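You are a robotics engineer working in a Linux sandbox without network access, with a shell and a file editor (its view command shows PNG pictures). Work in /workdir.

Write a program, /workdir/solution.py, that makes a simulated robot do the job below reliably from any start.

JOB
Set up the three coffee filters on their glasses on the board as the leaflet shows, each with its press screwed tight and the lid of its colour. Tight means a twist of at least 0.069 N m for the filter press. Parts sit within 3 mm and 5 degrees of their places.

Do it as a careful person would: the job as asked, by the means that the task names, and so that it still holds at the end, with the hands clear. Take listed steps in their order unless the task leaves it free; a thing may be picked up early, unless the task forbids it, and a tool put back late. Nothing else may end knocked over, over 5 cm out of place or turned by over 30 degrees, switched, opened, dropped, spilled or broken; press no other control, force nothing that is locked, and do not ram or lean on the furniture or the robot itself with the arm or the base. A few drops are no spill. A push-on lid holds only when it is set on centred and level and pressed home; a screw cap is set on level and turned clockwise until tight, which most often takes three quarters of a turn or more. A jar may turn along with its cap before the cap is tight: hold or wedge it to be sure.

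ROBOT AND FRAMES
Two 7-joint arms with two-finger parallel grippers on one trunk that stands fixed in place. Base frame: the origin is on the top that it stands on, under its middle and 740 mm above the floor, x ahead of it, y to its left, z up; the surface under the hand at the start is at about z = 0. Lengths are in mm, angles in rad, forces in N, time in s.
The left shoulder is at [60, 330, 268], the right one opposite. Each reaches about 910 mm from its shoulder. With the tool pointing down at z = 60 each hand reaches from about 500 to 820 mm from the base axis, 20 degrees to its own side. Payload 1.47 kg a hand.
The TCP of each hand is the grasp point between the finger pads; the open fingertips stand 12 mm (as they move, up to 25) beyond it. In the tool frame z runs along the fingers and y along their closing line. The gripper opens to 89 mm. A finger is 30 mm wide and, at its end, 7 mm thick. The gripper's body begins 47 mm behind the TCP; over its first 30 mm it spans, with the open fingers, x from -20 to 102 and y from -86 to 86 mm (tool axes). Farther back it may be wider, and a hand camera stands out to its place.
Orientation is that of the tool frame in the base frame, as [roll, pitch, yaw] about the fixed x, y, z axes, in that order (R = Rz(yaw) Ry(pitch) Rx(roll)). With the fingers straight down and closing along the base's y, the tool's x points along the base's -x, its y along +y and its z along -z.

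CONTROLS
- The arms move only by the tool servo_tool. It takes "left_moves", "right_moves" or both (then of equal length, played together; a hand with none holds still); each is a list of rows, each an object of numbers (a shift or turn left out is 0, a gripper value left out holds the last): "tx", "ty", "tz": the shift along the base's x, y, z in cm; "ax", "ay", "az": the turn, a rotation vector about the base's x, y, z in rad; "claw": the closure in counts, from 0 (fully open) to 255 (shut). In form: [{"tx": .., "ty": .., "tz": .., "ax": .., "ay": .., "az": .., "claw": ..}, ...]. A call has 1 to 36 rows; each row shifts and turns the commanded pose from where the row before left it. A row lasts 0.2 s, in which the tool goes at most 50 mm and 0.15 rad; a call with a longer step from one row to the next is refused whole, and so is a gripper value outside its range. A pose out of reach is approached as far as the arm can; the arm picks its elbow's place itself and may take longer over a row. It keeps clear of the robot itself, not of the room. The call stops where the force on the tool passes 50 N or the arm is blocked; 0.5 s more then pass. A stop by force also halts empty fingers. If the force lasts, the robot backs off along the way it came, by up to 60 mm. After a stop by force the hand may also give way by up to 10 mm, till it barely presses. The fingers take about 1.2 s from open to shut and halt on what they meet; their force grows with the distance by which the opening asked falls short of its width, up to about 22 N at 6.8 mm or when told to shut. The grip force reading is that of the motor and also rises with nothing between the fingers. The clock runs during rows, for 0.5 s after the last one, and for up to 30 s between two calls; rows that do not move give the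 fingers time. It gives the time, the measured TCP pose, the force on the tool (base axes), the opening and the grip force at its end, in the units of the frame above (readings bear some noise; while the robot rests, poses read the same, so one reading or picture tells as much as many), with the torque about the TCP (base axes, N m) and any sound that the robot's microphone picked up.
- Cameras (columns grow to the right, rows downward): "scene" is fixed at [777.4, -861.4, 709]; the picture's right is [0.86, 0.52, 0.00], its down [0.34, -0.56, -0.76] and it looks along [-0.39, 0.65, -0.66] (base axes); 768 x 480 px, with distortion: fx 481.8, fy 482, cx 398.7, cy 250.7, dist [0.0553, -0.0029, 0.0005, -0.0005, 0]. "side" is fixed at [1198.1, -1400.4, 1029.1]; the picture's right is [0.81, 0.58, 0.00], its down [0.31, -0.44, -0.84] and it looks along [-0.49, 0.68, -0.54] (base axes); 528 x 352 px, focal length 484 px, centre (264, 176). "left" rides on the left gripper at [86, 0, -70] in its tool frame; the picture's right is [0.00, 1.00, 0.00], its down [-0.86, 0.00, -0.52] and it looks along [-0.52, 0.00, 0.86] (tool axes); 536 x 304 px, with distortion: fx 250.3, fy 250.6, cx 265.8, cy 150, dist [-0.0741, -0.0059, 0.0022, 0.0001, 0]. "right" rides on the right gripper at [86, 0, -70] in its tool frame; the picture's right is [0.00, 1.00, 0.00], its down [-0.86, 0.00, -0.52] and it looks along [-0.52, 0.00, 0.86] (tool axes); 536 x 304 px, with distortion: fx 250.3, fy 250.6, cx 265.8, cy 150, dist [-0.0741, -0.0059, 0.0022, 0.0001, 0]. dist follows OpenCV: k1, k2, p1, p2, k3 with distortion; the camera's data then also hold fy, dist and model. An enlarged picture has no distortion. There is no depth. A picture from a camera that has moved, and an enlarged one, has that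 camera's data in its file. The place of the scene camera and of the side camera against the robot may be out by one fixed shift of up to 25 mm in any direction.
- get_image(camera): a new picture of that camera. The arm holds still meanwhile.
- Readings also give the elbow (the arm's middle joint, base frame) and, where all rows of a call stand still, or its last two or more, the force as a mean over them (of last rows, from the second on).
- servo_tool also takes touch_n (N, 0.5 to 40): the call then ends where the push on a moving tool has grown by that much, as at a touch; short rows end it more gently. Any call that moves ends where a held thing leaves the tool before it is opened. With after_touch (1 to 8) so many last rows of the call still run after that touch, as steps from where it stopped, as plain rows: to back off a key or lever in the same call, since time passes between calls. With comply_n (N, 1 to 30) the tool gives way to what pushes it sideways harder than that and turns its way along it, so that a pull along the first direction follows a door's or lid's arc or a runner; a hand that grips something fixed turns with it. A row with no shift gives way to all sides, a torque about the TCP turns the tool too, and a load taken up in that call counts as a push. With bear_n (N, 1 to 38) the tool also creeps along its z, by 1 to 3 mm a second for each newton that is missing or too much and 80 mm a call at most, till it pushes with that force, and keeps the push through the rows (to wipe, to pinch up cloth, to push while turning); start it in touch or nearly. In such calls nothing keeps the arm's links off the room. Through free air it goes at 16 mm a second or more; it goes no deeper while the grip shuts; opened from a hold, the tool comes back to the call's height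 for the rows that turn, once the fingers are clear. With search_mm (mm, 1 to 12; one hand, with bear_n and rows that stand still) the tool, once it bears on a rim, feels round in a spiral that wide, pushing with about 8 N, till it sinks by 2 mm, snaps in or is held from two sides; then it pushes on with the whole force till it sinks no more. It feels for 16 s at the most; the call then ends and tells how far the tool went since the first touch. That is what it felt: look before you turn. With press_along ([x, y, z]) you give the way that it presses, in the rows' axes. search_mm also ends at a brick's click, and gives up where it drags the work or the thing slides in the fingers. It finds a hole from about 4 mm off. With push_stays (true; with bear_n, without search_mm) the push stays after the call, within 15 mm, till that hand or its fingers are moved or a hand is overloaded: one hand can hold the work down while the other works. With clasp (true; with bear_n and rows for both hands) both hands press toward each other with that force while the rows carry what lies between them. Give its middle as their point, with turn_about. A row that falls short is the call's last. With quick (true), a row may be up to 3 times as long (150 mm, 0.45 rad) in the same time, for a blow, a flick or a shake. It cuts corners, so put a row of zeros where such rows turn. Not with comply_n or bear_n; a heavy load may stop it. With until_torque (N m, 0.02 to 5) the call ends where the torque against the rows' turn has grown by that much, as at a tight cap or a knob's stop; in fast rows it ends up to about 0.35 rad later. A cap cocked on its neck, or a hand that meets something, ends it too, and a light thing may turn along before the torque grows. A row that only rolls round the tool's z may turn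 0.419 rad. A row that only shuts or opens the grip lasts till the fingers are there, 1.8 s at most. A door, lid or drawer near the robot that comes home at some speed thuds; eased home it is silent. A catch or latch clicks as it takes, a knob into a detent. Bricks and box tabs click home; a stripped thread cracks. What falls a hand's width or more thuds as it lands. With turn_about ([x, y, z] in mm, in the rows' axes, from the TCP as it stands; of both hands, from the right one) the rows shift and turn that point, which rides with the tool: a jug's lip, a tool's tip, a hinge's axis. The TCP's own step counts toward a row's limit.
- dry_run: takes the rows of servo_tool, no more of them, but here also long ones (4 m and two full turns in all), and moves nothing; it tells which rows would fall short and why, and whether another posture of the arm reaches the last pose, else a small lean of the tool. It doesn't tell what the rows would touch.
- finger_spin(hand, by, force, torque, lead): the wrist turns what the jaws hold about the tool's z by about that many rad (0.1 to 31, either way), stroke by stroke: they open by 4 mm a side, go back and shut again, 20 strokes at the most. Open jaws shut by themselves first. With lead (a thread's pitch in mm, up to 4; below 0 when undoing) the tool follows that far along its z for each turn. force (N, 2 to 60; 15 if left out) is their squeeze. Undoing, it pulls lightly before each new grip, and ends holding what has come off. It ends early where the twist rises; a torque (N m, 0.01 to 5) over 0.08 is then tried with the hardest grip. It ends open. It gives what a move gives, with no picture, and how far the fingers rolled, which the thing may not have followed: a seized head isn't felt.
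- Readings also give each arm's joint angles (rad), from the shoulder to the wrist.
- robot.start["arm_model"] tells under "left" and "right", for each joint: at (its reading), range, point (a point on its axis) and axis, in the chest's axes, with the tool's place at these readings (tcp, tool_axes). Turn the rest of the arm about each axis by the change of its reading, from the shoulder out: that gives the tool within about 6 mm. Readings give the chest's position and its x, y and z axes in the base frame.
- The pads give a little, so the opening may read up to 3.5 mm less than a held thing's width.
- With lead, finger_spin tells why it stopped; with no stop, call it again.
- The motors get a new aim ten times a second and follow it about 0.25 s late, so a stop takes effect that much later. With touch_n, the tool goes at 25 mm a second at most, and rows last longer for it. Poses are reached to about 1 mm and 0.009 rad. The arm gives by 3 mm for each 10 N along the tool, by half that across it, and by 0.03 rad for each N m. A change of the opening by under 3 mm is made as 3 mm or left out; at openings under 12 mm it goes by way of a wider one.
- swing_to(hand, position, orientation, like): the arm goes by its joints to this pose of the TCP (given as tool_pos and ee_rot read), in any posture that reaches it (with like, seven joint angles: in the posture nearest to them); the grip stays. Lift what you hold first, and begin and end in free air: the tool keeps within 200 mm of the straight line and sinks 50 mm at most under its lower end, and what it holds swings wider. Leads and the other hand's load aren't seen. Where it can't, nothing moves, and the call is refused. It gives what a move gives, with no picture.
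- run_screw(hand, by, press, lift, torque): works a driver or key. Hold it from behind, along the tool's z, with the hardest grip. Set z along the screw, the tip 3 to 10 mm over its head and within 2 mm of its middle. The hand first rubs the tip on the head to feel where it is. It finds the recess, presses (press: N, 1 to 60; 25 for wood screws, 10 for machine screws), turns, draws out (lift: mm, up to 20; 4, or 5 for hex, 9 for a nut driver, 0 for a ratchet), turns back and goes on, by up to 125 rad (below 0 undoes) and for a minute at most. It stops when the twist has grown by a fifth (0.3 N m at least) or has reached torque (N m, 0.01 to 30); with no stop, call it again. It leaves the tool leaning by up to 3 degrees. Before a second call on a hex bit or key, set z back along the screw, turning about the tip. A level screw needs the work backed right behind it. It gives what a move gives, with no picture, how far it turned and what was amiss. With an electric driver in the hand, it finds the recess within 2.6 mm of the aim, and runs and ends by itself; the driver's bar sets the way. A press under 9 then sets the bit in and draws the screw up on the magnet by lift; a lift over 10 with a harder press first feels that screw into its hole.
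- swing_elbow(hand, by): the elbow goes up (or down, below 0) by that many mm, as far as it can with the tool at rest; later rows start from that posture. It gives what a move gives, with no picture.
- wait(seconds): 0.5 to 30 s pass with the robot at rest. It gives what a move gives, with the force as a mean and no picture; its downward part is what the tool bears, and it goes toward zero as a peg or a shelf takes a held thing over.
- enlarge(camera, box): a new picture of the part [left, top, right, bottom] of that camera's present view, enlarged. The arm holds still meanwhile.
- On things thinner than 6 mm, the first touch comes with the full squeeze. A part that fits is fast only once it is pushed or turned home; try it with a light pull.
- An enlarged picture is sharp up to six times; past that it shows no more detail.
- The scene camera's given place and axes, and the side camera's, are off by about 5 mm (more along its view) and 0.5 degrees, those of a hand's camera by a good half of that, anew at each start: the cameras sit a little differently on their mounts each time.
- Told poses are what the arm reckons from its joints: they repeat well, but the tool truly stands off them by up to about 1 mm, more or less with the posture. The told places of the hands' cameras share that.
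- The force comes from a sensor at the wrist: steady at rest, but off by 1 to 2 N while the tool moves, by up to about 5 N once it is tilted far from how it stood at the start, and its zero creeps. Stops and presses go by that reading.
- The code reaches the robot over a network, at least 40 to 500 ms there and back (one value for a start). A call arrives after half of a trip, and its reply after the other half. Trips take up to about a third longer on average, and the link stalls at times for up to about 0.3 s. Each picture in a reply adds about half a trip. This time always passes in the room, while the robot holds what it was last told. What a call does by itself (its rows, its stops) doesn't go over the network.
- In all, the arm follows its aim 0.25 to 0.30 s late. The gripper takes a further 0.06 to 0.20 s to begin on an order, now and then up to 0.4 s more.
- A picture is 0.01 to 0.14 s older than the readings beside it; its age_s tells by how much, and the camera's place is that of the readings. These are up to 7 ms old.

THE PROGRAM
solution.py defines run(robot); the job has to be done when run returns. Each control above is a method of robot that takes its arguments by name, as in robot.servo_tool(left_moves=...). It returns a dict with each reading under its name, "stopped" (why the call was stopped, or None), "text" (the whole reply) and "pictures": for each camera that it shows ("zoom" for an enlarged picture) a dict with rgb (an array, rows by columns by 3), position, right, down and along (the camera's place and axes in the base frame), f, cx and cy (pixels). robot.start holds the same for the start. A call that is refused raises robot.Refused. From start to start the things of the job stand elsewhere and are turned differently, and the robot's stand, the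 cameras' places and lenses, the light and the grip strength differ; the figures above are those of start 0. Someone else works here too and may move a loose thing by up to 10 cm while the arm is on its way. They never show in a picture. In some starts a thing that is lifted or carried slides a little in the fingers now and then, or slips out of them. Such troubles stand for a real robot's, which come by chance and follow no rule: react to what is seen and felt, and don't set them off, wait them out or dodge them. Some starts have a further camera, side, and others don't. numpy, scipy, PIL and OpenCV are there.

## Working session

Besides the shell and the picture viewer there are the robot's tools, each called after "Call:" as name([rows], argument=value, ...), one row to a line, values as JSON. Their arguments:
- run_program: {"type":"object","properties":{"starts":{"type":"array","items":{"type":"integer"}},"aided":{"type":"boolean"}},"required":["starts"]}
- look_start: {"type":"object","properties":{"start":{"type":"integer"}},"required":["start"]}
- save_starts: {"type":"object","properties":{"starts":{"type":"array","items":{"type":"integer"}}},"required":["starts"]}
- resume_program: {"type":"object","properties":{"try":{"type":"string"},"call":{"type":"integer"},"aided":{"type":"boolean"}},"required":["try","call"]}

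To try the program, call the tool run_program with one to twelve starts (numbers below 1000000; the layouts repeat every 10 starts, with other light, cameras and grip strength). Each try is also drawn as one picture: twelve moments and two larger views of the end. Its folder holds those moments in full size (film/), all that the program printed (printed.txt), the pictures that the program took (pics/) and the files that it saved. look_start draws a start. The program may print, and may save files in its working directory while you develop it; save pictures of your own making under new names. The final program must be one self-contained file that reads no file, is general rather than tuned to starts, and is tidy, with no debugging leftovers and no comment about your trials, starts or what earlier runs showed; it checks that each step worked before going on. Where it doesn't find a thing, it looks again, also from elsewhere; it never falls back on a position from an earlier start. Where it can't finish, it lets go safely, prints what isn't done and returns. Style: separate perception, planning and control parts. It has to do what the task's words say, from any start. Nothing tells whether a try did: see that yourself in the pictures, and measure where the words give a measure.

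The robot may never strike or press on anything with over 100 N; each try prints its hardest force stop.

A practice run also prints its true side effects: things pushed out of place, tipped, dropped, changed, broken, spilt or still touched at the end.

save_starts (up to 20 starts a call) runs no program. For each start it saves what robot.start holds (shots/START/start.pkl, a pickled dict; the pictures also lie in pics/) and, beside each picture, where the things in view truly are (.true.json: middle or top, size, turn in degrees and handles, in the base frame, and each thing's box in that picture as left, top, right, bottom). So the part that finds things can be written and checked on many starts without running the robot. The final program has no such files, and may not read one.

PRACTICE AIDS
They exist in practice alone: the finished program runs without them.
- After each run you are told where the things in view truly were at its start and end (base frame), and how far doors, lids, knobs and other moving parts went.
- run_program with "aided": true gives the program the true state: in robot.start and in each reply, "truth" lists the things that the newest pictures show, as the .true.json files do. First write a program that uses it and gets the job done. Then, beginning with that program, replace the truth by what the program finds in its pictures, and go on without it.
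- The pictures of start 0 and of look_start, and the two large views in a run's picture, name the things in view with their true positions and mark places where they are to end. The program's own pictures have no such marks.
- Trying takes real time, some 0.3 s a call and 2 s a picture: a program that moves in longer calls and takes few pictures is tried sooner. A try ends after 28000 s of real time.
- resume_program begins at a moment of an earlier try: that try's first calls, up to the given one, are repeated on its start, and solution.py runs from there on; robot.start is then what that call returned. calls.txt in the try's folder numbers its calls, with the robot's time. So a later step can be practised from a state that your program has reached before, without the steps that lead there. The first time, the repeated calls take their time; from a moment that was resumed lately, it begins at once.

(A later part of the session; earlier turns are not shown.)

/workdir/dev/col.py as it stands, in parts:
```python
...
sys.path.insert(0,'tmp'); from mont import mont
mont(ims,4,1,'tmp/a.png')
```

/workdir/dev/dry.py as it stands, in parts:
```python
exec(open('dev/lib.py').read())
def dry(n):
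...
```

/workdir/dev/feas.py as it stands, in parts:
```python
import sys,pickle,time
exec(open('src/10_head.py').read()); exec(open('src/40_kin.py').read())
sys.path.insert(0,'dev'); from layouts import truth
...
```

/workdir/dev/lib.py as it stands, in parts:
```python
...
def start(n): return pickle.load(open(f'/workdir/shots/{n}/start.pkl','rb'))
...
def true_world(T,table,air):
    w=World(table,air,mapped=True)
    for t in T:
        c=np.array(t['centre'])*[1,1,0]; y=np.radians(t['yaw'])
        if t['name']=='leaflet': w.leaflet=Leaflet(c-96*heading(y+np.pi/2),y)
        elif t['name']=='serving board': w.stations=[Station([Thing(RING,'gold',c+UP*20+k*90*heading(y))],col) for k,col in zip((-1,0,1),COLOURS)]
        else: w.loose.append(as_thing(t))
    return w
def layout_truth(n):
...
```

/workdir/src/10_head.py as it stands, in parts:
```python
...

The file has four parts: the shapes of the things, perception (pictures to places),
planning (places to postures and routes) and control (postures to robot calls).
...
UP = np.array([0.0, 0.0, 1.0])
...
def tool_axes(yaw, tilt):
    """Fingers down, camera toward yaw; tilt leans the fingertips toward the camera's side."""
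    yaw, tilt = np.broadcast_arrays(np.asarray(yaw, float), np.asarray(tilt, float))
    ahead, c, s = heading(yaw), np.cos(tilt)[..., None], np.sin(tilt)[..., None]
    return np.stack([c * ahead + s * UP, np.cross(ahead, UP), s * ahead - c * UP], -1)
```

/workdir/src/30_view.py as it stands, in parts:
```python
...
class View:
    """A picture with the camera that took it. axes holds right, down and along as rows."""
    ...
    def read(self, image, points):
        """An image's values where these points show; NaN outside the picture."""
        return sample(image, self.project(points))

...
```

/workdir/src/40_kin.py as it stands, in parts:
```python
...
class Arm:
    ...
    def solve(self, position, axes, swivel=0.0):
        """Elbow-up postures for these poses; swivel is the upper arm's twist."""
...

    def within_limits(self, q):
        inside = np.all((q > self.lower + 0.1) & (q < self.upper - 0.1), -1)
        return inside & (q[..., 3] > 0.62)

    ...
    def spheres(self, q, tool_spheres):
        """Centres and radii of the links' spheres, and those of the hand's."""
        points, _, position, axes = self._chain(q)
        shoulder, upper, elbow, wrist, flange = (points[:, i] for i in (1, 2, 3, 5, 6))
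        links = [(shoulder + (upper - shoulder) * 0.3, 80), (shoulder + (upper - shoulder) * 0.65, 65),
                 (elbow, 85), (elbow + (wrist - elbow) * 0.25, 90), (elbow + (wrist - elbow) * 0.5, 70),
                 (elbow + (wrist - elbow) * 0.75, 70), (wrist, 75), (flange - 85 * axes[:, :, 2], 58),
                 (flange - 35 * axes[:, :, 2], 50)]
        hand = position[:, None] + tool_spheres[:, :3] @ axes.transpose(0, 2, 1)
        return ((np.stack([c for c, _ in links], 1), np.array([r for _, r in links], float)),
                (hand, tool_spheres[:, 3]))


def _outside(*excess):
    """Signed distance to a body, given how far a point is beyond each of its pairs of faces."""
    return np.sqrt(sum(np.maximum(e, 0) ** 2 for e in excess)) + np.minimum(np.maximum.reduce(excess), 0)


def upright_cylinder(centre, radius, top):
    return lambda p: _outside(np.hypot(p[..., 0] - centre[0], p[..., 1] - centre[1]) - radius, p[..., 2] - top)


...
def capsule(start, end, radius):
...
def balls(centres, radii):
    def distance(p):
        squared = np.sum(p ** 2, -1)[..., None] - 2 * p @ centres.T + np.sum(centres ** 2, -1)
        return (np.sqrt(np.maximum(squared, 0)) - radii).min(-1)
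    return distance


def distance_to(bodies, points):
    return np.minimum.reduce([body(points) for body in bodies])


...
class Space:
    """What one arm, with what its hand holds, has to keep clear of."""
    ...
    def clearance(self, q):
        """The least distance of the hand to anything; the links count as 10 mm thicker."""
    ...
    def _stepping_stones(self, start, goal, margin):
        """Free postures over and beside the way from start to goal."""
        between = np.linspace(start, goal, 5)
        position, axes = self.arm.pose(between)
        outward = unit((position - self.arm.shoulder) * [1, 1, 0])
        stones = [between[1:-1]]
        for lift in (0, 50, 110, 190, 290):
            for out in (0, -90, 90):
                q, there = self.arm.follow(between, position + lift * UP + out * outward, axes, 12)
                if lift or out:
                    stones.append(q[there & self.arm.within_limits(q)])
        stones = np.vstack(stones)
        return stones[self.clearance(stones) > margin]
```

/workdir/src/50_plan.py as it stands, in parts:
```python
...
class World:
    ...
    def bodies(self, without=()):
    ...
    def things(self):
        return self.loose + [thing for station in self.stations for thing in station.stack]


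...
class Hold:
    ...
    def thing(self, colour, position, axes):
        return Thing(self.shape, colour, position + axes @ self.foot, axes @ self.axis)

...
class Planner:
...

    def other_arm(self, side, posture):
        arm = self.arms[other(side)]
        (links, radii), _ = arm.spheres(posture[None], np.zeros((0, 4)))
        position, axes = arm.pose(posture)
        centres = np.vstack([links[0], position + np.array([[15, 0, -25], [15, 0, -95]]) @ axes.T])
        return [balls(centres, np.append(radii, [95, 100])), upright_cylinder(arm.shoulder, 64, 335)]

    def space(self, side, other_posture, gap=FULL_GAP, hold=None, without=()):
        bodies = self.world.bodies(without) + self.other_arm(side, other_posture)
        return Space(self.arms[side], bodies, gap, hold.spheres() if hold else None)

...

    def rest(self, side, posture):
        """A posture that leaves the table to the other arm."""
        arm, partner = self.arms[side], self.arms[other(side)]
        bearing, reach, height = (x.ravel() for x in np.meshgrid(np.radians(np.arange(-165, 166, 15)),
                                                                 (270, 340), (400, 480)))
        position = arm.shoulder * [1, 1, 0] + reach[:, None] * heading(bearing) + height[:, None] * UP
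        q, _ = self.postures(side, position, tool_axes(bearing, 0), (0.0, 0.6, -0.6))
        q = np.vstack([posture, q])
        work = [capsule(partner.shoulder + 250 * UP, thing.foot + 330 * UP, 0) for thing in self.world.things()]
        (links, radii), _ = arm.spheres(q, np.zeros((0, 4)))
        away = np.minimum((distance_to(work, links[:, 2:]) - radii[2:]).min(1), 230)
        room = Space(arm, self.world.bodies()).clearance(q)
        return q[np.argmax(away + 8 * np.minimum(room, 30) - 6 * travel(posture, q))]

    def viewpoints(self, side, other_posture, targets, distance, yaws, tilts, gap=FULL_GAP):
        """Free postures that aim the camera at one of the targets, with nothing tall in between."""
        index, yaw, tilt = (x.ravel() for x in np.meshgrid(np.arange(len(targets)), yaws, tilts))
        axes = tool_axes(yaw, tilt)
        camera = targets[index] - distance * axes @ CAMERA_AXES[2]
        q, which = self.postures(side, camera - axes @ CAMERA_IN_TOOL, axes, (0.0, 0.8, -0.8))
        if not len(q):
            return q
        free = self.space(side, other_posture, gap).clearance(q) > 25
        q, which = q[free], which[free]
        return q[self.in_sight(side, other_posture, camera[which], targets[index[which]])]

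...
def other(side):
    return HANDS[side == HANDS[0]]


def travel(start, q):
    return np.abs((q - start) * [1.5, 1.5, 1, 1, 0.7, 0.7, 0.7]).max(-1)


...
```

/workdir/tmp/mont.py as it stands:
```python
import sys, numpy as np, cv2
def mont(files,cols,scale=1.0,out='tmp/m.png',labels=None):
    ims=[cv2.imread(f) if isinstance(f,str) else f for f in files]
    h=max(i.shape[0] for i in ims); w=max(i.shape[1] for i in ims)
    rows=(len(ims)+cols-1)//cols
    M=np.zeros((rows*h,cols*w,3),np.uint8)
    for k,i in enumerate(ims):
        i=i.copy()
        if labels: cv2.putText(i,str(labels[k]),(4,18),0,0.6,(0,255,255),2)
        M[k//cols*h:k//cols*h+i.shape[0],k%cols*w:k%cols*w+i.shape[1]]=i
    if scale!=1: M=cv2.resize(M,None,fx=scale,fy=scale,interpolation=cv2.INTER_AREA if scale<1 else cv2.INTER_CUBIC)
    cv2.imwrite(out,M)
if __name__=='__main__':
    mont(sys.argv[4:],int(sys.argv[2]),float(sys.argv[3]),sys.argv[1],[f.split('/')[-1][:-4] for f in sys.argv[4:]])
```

```bash
cd /workdir && python3 - <<'E'
import re
s=open('src/50_plan.py').read()
old=s[s.index('    def rest(self, side, posture):'):s.index('    def viewpoints(')]
new='''    def rest(self, side, posture):
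        """A posture that leaves the table to the other arm."""
        arm, partner = self.arms[side], self.arms[other(side)]
        q = arm.raised(np.radians(np.arange(-120, 121, 12)), np.clip(posture[6], -2, 2))
        work = [capsule(partner.shoulder + 250 * UP, thing.foot + 330 * UP, 0) for thing in self.world.things()]
        (links, radii), _ = arm.spheres(q, np.zeros((0, 4)))
        away = np.minimum((distance_to(work, links[:, 2:]) - radii[2:]).min(1), 190)
        room = Space(arm, self.world.bodies()).clearance(q)
        return q[np.argmax(away + 8 * np.minimum(room, 35) - 12 * travel(posture, q))]

'''
s=s.replace(old,new); open('src/50_plan.py','w').write(s)
s=open('src/40_kin.py').read()
s=s.replace('''    def within_limits(self, q):''','''    def raised(self, first, last):
        """Postures with the hand high and pointing down, for these angles of the first and last joint."""
        reach, height = np.array([[270, 400], [270, 480], [350, 330], [350, 460], [470, 400]], float).T
        position = self.shoulder * [1, 1, 0] + np.column_stack([reach, 0 * reach, height])
        plain, found = self.solve(position, tool_axes(0 * reach, 0))
        q = np.repeat(plain[found][None], len(first), 0)
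        q[..., 0], q[..., 6] = first[:, None], np.reshape(last, (-1, 1))
        return q.reshape(-1, 7)

    def within_limits(self, q):''')
s=s.replace('''        stones = [between[1:-1]]
''','''        stones = [between[1:-1], self.arm.raised(between[:, 0], between[:, 6])]
''')
open('src/40_kin.py','w').write(s)
E
(python3 dev/dry.py 0 1 2 3 6 > tmp/d1.txt 2>&1 & python3 dev/dry.py 4 5 7 8 9 > tmp/d2.txt 2>&1; wait); cat tmp/d1.txt tmp/d2.txt | cut -c1-130
```

```text
layout 0 12 {'left': array([374., -19., 400.]), 'right': array([ 235., -633.,  330.])}
  glass      [334. -62.] left  tilt   0 merit  21.6  21.7 lift up routes [1, 1, 1]  t 0.3 0.4
  glass      [193.  40.] left  tilt   0 merit  21.2  21.0 lift up routes [1, 1, 1]  t 0.3 0.5
  glass      [270. 103.] left  tilt  15 merit  21.0  21.0 lift up routes [1, 2, 2]  t 0.7 1.1
  red cup    [ 615. -369.] right tilt   0 merit  21.0  20.2 lift up routes [1, 1, 2]  t 0.3 0.7
  gold cup   [ 725. -391.] right tilt   0 merit  20.4  20.4 lift up routes [1, 3, 2]  t 0.3 0.8
  blue cup   [ 550. -270.] right tilt   0 merit  21.2  21.3 lift up routes [1, 1, 1]  t 0.3 0.4
  press      [ 628. -530.] right tilt  15 merit  21.2  20.6 lift up routes [1, 2, 2]  t 0.6 1.0  stroke (np.float64(4.6), array([ 
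  press      [ 545. -510.] right tilt   0 merit  20.9  21.1 lift up routes [1, 1, 1]  t 0.3 0.4  stroke (np.float64(4.6), array([ 
  press      [ 441. -436.] right tilt   0 merit  21.4  21.6 lift up routes [1, 2, 1]  t 0.3 0.5  stroke (np.float64(4.6), array([ 
  red lid    [  98. -123.] left  tilt   0 merit  21.3  21.6 lift up routes [1, 1, 2]  t 0.5 0.7
  gold lid   [194. -82.] left  tilt   0 merit  21.5  21.3 lift up routes [1, 2, 2]  t 0.3 0.6
  blue lid   [ 83. 114.] left  tilt  15 merit  20.6  20.9 lift ax routes [1, 1, 2]  t 0.5 0.8
layout 1 12 {'left': array([241., 129., 480.]), 'right': array([294., -70., 460.])}
  glass      [ 809. -166.] right tilt  15 merit  20.7  21.1 lift up routes [1, 2, 1]  t 0.2 0.5
  glass      [ 684. -164.] right tilt   0 merit  21.6  20.6 lift up routes [1, 1, 2]  t 0.3 0.6
  glass      [ 556. -150.] right tilt  15 merit  21.5  19.1 lift up routes [1, 2, 2]  t 0.8 1.2
  red cup    [ 96. -85.] left  tilt   0 merit  21.2  21.1 lift up routes [2, 4, None]  t 0.3 1.7
  gold cup   [ -24. -125.] left  tilt -15 merit  18.4  21.5 lift up routes [1, None, None]  t 0.5 1.4
  blue cup   [ 261. -132.] left  tilt  30 merit  21.2  20.2 lift ax routes [1, None, 3]  t 1.0 2.0
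  press      [113.  -1.] left  tilt   0 merit  20.7  21.1 lift up routes [1, 2, 6]  t 0.2 1.1  stroke (np.float64(4.6), array([ 0.
  press      [173.  74.] left  tilt  15 merit  21.2  21.5 lift up routes [1, 4, 2]  t 0.7 1.4  stroke None
  press      [89. 69.] left  tilt  15 merit  18.1  21.2 lift up routes [1, 2, 2]  t 0.6 0.9  stroke None
  red lid    [626. -58.] left  tilt   0 merit  20.5  21.1 lift up routes [1, None, 2]  t 0.3 0.8
  gold lid   [647.  70.] left  tilt  15 merit  21.7  21.1 lift up routes [1, 2, 2]  t 0.8 1.1
  blue lid   [769.  29.] left  tilt  15 merit  20.8  20.3 lift up routes [1, 1, 1]  t 0.2 0.3
layout 2 12 {'left': array([241., 129., 400.]), 'right': array([294., -70., 460.])}
  glass      [ 798. -125.] right tilt  15 merit  20.7  21.0 lift up routes [1, 2, 2]  t 0.2 0.5
  glass      [ 709. -105.] right tilt   0 merit  21.3  21.1 lift up routes [1, 1, 1]  t 0.3 0.4
  glass      [ 604. -128.] right tilt  15 merit  21.5  21.4 lift up routes [1, 1, 2]  t 0.8 1.0
  red cup    [ 140. -189.] right tilt -15 merit  19.5  20.7 lift up routes [1, 1, 1]  t 0.5 0.6
  gold cup   [   5. -155.] right tilt  15 merit  18.5  20.1 lift ax routes [1, None, None]  t 0.5 1.8
  blue cup   [129. -86.] right tilt  15 merit  20.4  21.5 lift ax routes [1, None, 2]  t 0.7 1.2
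  press      [178.   2.] right tilt  15 merit  21.3  21.5 lift up routes [1, 2, None]  t 0.7 1.1  stroke (np.float64(4.6), array([
  press      [146. 122.] right tilt  30 merit  19.9  20.4 lift ax routes [1, None, None]  t 0.8 1.5  stroke (np.float64(4.6), arra
  press      [ 17. 117.] right tilt -15 merit  17.5  21.0 lift up routes [1, None, None]  t 0.8 2.2  stroke None
  red lid    [661. 105.] right tilt  15 merit  21.0  21.0 lift up routes [1, 1, 1]  t 0.5 0.6
  gold lid   [667.  -1.] right tilt   0 merit  21.1  21.0 lift up routes [1, 1, 2]  t 0.3 0.5
  blue lid   [815.  63.] right tilt  42 merit  20.8  20.8 lift up routes [1, 1, 2]  t 0.4 0.7
layout 3 12 {'left': array([294.,  70., 460.]), 'right': array([ 489., -139.,  400.])}
  glass      [857. -19.] right tilt  42 merit  21.0  20.9 lift up routes [1, 1, 2]  t 0.3 0.5
  glass      [712. -56.] right tilt  15 merit  21.5  20.6 lift up routes [1, 1, 2]  t 0.5 0.7
  glass      [ 606. -102.] right tilt  30 merit  21.5  19.6 lift up routes [1, 2, 2]  t 1.2 1.5
  red cup    [ 219. -132.] right tilt   0 merit  18.7  20.6 lift up routes [1, 2, 2]  t 0.2 0.6
  gold cup   [ 97. -76.] right tilt  15 merit  19.5  19.3 lift up routes [1, None, None]  t 0.4 0.8
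  blue cup   [ 346. -146.] left  tilt  15 merit  21.0  21.2 lift ax routes [1, 2, 1]  t 0.9 1.2
  press      [237. -26.] left  tilt  15 merit  21.7  21.4 lift up routes [1, 2, 2]  t 0.8 1.2  stroke None
  press      [245.  68.] left  tilt  15 merit  21.3  21.3 lift up routes [1, 2, 2]  t 0.7 1.1  stroke None
  press      [ 25. 133.] left  tilt  15 merit  20.0  21.0 lift up routes [1, 2, 1]  t 0.4 0.6  stroke (np.float64(4.6), array([ 0.
  red lid    [763. 179.] left  tilt  15 merit  20.9  21.2 lift up routes [1, 1, 1]  t 0.2 0.3
  gold lid   [703.  47.] left  tilt  15 merit  21.5  20.9 lift up routes [1, 2, 2]  t 0.5 0.8
  blue lid   [833.  76.] left  tilt  30 merit  21.2  20.8 lift up routes [1, 2, 2]  t 0.2 0.6
layout 6 12 {'left': array([343., 536., 460.]), 'right': array([440., -54., 400.])}
  glass      [650. 497.] left  tilt   0 merit  21.0  21.0 lift up routes [1, 1, 2]  t 0.3 0.6
  glass      [617. 372.] left  tilt   0 merit  21.1  19.1 lift up routes [1, 1, 1]  t 0.3 0.5
  glass      [492. 388.] left  tilt  15 merit  20.7  19.1 lift up routes [1, 1, 1]  t 0.5 0.6
  red cup    [112.  27.] left  tilt   0 merit  19.4  20.5 lift up routes [1, 1, 1]  t 0.2 0.3
  gold cup   [ 121. -113.] left  tilt   0 merit  20.5  20.2 lift up routes [1, 2, 2]  t 0.3 0.6
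  blue cup   [214.  59.] right tilt   0 merit  21.4  21.3 lift up routes [1, 2, 2]  t 0.5 0.9
  press      [ 79. -49.] right tilt -30 merit  14.6  20.8 lift ax routes [1, 3, 2]  t 2.0 2.6  stroke None
  press      [136. 160.] right tilt   0 merit  21.4  21.3 lift up routes [1, 2, 2]  t 0.3 0.6  stroke (np.float64(4.6), array([ 1.
  press      [ 22. 160.] right tilt  15 merit  21.1  21.6 lift ax routes [1, 3, 2]  t 0.4 0.8  stroke (np.float64(3.6), array([ 1.
  red lid    [355. 525.] left  tilt   0 merit  21.4  21.3 lift up routes [1, 1, 2]  t 0.3 0.5
  gold lid   [436. 447.] left  tilt   0 merit  21.5  21.2 lift up routes [1, 2, 2]  t 0.3 0.6
  blue lid   [582. 590.] left  tilt   0 merit  20.6  20.3 lift up routes [1, 1, 1]  t 0.3 0.4
layout 4 12 {'left': array([241., 129., 480.]), 'right': array([294., -70., 460.])}
  glass      [726. -84.] right tilt  15 merit  21.0  21.3 lift up routes [1, 2, 1]  t 0.4 0.7
  glass      [ 698. -180.] right tilt   0 merit  21.4  18.7 lift up routes [1, 1, 2]  t 0.3 0.6
  glass      [ 607. -169.] right tilt  15 merit  21.0  20.9 lift up routes [1, 2, 1]  t 0.6 0.8
  red cup    [ 137. -159.] right tilt -15 merit  20.5  21.1 lift ax routes [1, 1, 2]  t 0.6 0.8
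  gold cup   [  26. -129.] right tilt  15 merit  19.4  20.8 lift up routes [1, 3, None]  t 0.4 1.1
  blue cup   [285. -92.] right tilt  15 merit  21.5  18.9 lift up routes [1, 1, 1]  t 1.0 1.1
  press      [165.   1.] right tilt   0 merit  21.6  21.4 lift up routes [1, 2, None]  t 0.3 0.6  stroke (np.float64(4.6), array([
  press      [ 70. 126.] right tilt  15 merit  20.4  21.5 lift up routes [1, None, None]  t 2.6 3.1  stroke None
  press      [ 83. -27.] right tilt -30 merit  11.8  21.7 lift ax routes [1, 2, 2]  t 1.9 2.2  stroke None
  red lid    [735.  99.] left  tilt  15 merit  20.7  21.1 lift up routes [2, 2, 1]  t 0.5 0.9
  gold lid   [625. -11.] left  tilt  15 merit  21.5  21.2 lift up routes [1, 1, 2]  t 0.7 0.8
  blue lid   [751.  -2.] left  tilt  30 merit  21.1  20.9 lift up routes [1, 1, 2]  t 0.4 0.7
layout 5 12 {'left': array([241., 129., 400.]), 'right': array([ 380., -188.,  460.])}
  glass      [812. -84.] right tilt  30 merit  20.9  21.0 lift up routes [1, 1, 2]  t 0.2 0.5
  glass      [712. -62.] right tilt   0 merit  21.0  20.8 lift up routes [1, 1, 1]  t 0.3 0.4
  glass      [612. -95.] right tilt   0 merit  21.5  20.2 lift up routes [1, 1, 1]  t 0.3 0.5
  red cup    [ 178. -162.] left  tilt   0 merit  21.0  21.2 lift up routes [1, 2, 3]  t 0.3 0.9
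  gold cup   [  14. -208.] left  tilt -15 merit  19.1  20.7 lift up routes [1, 3, 3]  t 0.5 1.9
  blue cup   [181. -54.] right tilt   0 merit  19.8  20.9 lift up routes [1, None, None]  t 0.5 1.0
  press      [97. -7.] right tilt  42 merit  16.4  20.9 lift ax routes [1, 2, 2]  t 2.0 2.4  stroke (np.float64(4.6), array([ 0.67
  press      [200.  62.] left  tilt  15 merit  21.6  21.5 lift up routes [1, 1, 1]  t 0.6 0.7  stroke None
  press      [  -3. -110.] left  tilt  30 merit  21.2  21.1 lift up routes [1, 3, 2]  t 0.6 0.9  stroke None
  red lid    [741. 103.] left  tilt  15 merit  21.0  21.2 lift up routes [1, 1, 1]  t 0.2 0.3
  gold lid   [495. 140.] right tilt   0 merit  19.9  21.0 lift up routes [1, 1, 2]  t 0.5 0.7
  blue lid   [828.  71.] left  tilt  30 merit  20.4  20.8 lift up routes [1, 1, 2]  t 0.3 0.5
layout 7 12 {'left': array([168., 663., 330.]), 'right': array([440., -54., 400.])}
  glass      [757. 384.] left  tilt   0 merit  20.5  20.8 lift up routes [1, 1, 1]  t 0.3 0.4
  glass      [613. 367.] left  tilt   0 merit  21.4  21.1 lift up routes [1, 1, 2]  t 0.3 0.5
  glass      [550. 303.] left  tilt   0 merit  21.4  21.2 lift up routes [1, 1, 2]  t 0.3 0.6
  red cup    [219. -84.] left  tilt   0 merit  21.4  20.9 lift up routes [1, 2, 3]  t 0.3 0.8
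  gold cup   [ 102. -153.] left  tilt   0 merit  20.6  20.9 lift up routes [1, 3, 2]  t 0.3 0.7
  blue cup   [255.   0.] left  tilt   0 merit  21.3  21.4 lift up routes [1, 2, 2]  t 0.3 0.7
  press      [136. -12.] left  tilt   0 merit  21.3  20.8 lift up routes [1, 2, 2]  t 0.3 0.6  stroke (np.float64(4.6), array([ 0.
  press      [182.  41.] left  tilt   0 merit  21.0  21.2 lift up routes [1, 2, 2]  t 0.3 0.6  stroke (np.float64(4.6), array([ 0.
  press      [154. 118.] left  tilt   0 merit  20.0  21.4 lift up routes [1, 1, 1]  t 0.3 0.4  stroke (np.float64(4.6), array([ 0.
  red lid    [485. 472.] left  tilt   0 merit  20.9  21.4 lift up routes [1, 2, 1]  t 0.3 0.5
  gold lid   [320. 372.] left  tilt   0 merit  21.6  21.4 lift up routes [1, 2, 1]  t 0.3 0.5
  blue lid   [631. 487.] left  tilt   0 merit  20.9  20.9 lift up routes [1, 1, 2]  t 0.3 0.6
layout 8 12 {'left': array([195., 564., 400.]), 'right': array([ 489., -139.,  400.])}
  glass      [716. 449.] left  tilt   0 merit  20.5  21.1 lift up routes [1, 1, 2]  t 0.3 0.6
  glass      [621. 383.] left  tilt   0 merit  21.5  21.2 lift up routes [1, 1, 2]  t 0.3 0.6
  glass      [571. 308.] left  tilt   0 merit  21.4  21.2 lift up routes [1, 1, 2]  t 0.3 0.6
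  red cup    [191. -62.] left  tilt   0 merit  21.3  20.9 lift up routes [1, 1, 1]  t 0.3 0.4
  gold cup   [ 144. -145.] left  tilt   0 merit  20.8  20.9 lift up routes [1, 2, 1]  t 0.3 0.6
  blue cup   [369. -54.] right tilt   0 merit  21.4  21.5 lift up routes [1, 1, 1]  t 0.5 0.7
  press      [120.  61.] left  tilt   0 merit  19.5  20.8 lift up routes [1, 2, 2]  t 0.5 0.8  stroke (np.float64(4.6), array([ 0.
  press      [171. 115.] left  tilt   0 merit  20.6  21.7 lift up routes [1, 1, 2]  t 0.3 0.5  stroke (np.float64(4.6), array([ 0.
  press      [ 46. -98.] left  tilt   0 merit  18.6  20.8 lift up routes [1, 2, 2]  t 0.2 0.5  stroke (np.float64(4.6), array([ 0.
  red lid    [498. 514.] left  tilt   0 merit  21.0  21.4 lift up routes [1, 2, 2]  t 0.3 0.6
  gold lid   [507. 394.] left  tilt   0 merit  21.6  21.3 lift up routes [1, 2, 2]  t 0.3 0.6
  blue lid   [605. 511.] left  tilt   0 merit  21.1  20.8 lift up routes [1, 1, 2]  t 0.3 0.6
layout 9 12 {'left': array([520., 232., 400.]), 'right': array([-175., -737.,  400.])}
  glass      [459. -69.] left  tilt   0 merit  21.4  21.8 lift up routes [1, 1, 1]  t 0.3 0.5
  glass      [468. 104.] left  tilt   0 merit  21.5  21.4 lift up routes [1, 1, 2]  t 0.4 0.6
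  glass      [490. 196.] left  tilt   0 merit  21.2  21.2 lift up routes [1, 1, 2]  t 0.3 0.6
  red cup    [ 433. -512.] right tilt   0 merit  20.3  20.7 lift up routes [1, 2, 1]  t 0.3 0.5
  gold cup   [ 457. -595.] right tilt   0 merit  20.6  20.8 lift up routes [1, 1, 1]  t 0.3 0.5
  blue cup   [ 457. -425.] right tilt   0 merit  21.2  21.4 lift up routes [1, 2, 1]  t 0.3 0.5
  press      [ 301. -530.] right tilt   0 merit  21.1  20.5 lift up routes [1, 2, 2]  t 0.3 0.6  stroke (np.float64(4.6), array([ 
  press      [ 340. -439.] right tilt   0 merit  20.8  21.0 lift up routes [1, 2, 2]  t 0.3 0.6  stroke (np.float64(4.6), array([ 
  press      [ 169. -502.] right tilt  15 merit  19.9  21.1 lift up routes [1, 1, 1]  t 0.2 0.4  stroke (np.float64(4.6), array([ 
  red lid    [172. 123.] right tilt   0 merit  20.6  21.3 lift up routes [1, 2, 2]  t 0.3 0.6
  gold lid   [195. -75.] right tilt   0 merit  21.6  21.4 lift up routes [1, 2, 2]  t 0.3 0.6
  blue lid   [314. 229.] right tilt   0 merit  20.8  20.7 lift up routes [1, 2, 2]  t 0.3 0.7
```

```bash
cd /workdir && python3 - <<'E'
s=open('src/50_plan.py').read()
old=s[s.index('    def rest(self, side, posture):'):s.index('    def viewpoints(')]
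new='''    def rest(self, side, posture):
        """A posture that leaves the table to the other arm."""
        arm, partner = self.arms[side], self.arms[other(side)]
        q = arm.raised(np.radians(np.arange(-132, 133, 12)), np.clip(posture[6], -2, 2))
        centres, radii = arm.bulk(q)
        crowding = 0
        for thing in self.world.things():
            above = thing.foot * [1, 1, 0] + 480 * UP
            work = [capsule(partner.shoulder + 280 * UP, above, 0), capsule(above, thing.foot, 0)]
            crowding += np.maximum(260 - (distance_to(work, centres) - radii).min(1), 0) ** 2 / 1000
        room = Space(arm, self.world.bodies()).clearance(q)
        return q[np.argmax(20 * np.minimum(room, 35) - crowding - 3 * travel(posture, q))]

'''
s=s.replace(old,new)
old=s[s.index('    def other_arm('):s.index('    def space(')]
new='''    def other_arm(self, side, posture):
        arm = self.arms[other(side)]
        centres, radii = arm.bulk(posture[None])
        return [balls(centres[0], radii), upright_cylinder(arm.shoulder, 64, 335)]

'''
s=s.replace(old,new)
open('src/50_plan.py','w').write(s)
s=open('src/40_kin.py').read()
s=s.replace('''                (hand, tool_spheres[:, 3]))
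''','''                (hand, tool_spheres[:, 3]))

    def bulk(self, q):
        """Centres and radii of a few spheres that cover the whole arm."""
        links, hand = self.spheres(q, np.array([[15.0, 0, -25, 95], [15, 0, -95, 100]]))
        return np.concatenate([links[0], hand[0]], 1), np.concatenate([links[1], hand[1]])
''')
open('src/40_kin.py','w').write(s)
E
(python3 dev/dry.py 0 1 2 3 6 > tmp/d1.txt 2>&1 & python3 dev/dry.py 4 5 7 8 9 > tmp/d2.txt 2>&1; wait); cat tmp/d1.txt tmp/d2.txt | cut -c1-130 | grep -E "layout|None|FAIL|merit +[0-9]\.|merit +1[0-6]"
```

```text
layout 0 12 {'left': array([324., 386., 480.]), 'right': array([ 109., -798.,  400.])}
layout 1 12 {'left': array([402., 403., 460.]), 'right': array([ 402., -403.,  460.])}
  gold cup   [ -24. -125.] right tilt  15 merit  19.2  21.0 lift up routes [1, None, None]  t 1.0 1.7
layout 2 12 {'left': array([330., 330., 480.]), 'right': array([ 324., -386.,  400.])}
layout 3 12 {'left': array([489., 521., 400.]), 'right': array([ 410., -330.,  460.])}
layout 6 12 {'left': array([ 11., 797., 400.]), 'right': array([ 324., -274.,  480.])}
  press      [ 79. -49.] right tilt -30 merit  14.6  20.8 lift ax routes [1, 2, 2]  t 1.9 2.4  stroke None
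layout 4 12 {'left': array([520., 428., 400.]), 'right': array([ 402., -403.,  460.])}
  press      [ 83. -27.] right tilt -30 merit  11.8  21.7 lift ax routes [1, 2, 2]  t 2.7 3.0  stroke (np.float64(4.6), array([ 1.
layout 5 12 {'left': array([307., 440., 480.]), 'right': array([ 324., -386.,  480.])}
  press      [97. -7.] left  tilt -30 merit  16.5  21.4 lift ax routes [1, 2, 2]  t 2.2 2.5  stroke (np.float64(4.6), array([ 0.66
layout 7 12 {'left': array([109., 798., 400.]), 'right': array([ 410., -330.,  460.])}
layout 8 12 {'left': array([ 11., 797., 400.]), 'right': array([ 324., -386.,  400.])}
layout 9 12 {'left': array([343., 536., 460.]), 'right': array([ -85., -777.,  400.])}
```

```bash
cd /workdir && cat > tmp/t.py <<'E'
exec(open('dev/lib.py').read())
ims=[]
for n,c in((0,'left'),(0,'scene'),(1,'right'),(3,'right'),(9,'left'),(6,'left')):
    w=true_world(layout_truth(n),None,None); v=View(start(n)['pictures'][c])
    r,u=np.meshgrid(np.arange(-240,240.),np.arange(320,-20,-1.))
    im=np.nan_to_num(v.read(v.rgb.astype(np.float32),w.leaflet.at(r,u))).astype(np.uint8)[...,::-1].copy()
    cv2.rectangle(im,(30,23),(450,320),(0,0,255),1)
    for x in range(-200,201,50): cv2.putText(im,str(x),(x+232,335),0,.35,(255,0,0),1)
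    for y in range(0,301,50): cv2.putText(im,str(y),(0,323-y),0,.35,(255,0,0),1)
    ims.append(im)
cv2.imwrite('tmp/a.png',np.vstack([np.hstack(ims[:3]),np.hstack(ims[3:])]))
E
python3 tmp/t.py; python3 tmp/mont.py tmp/b.png 3 0.7 $(for n in 1 2 3 4 5 6 7 8 9; do echo shots/$n/pics/000_scene.png; done)
```

```text
(no output)
```

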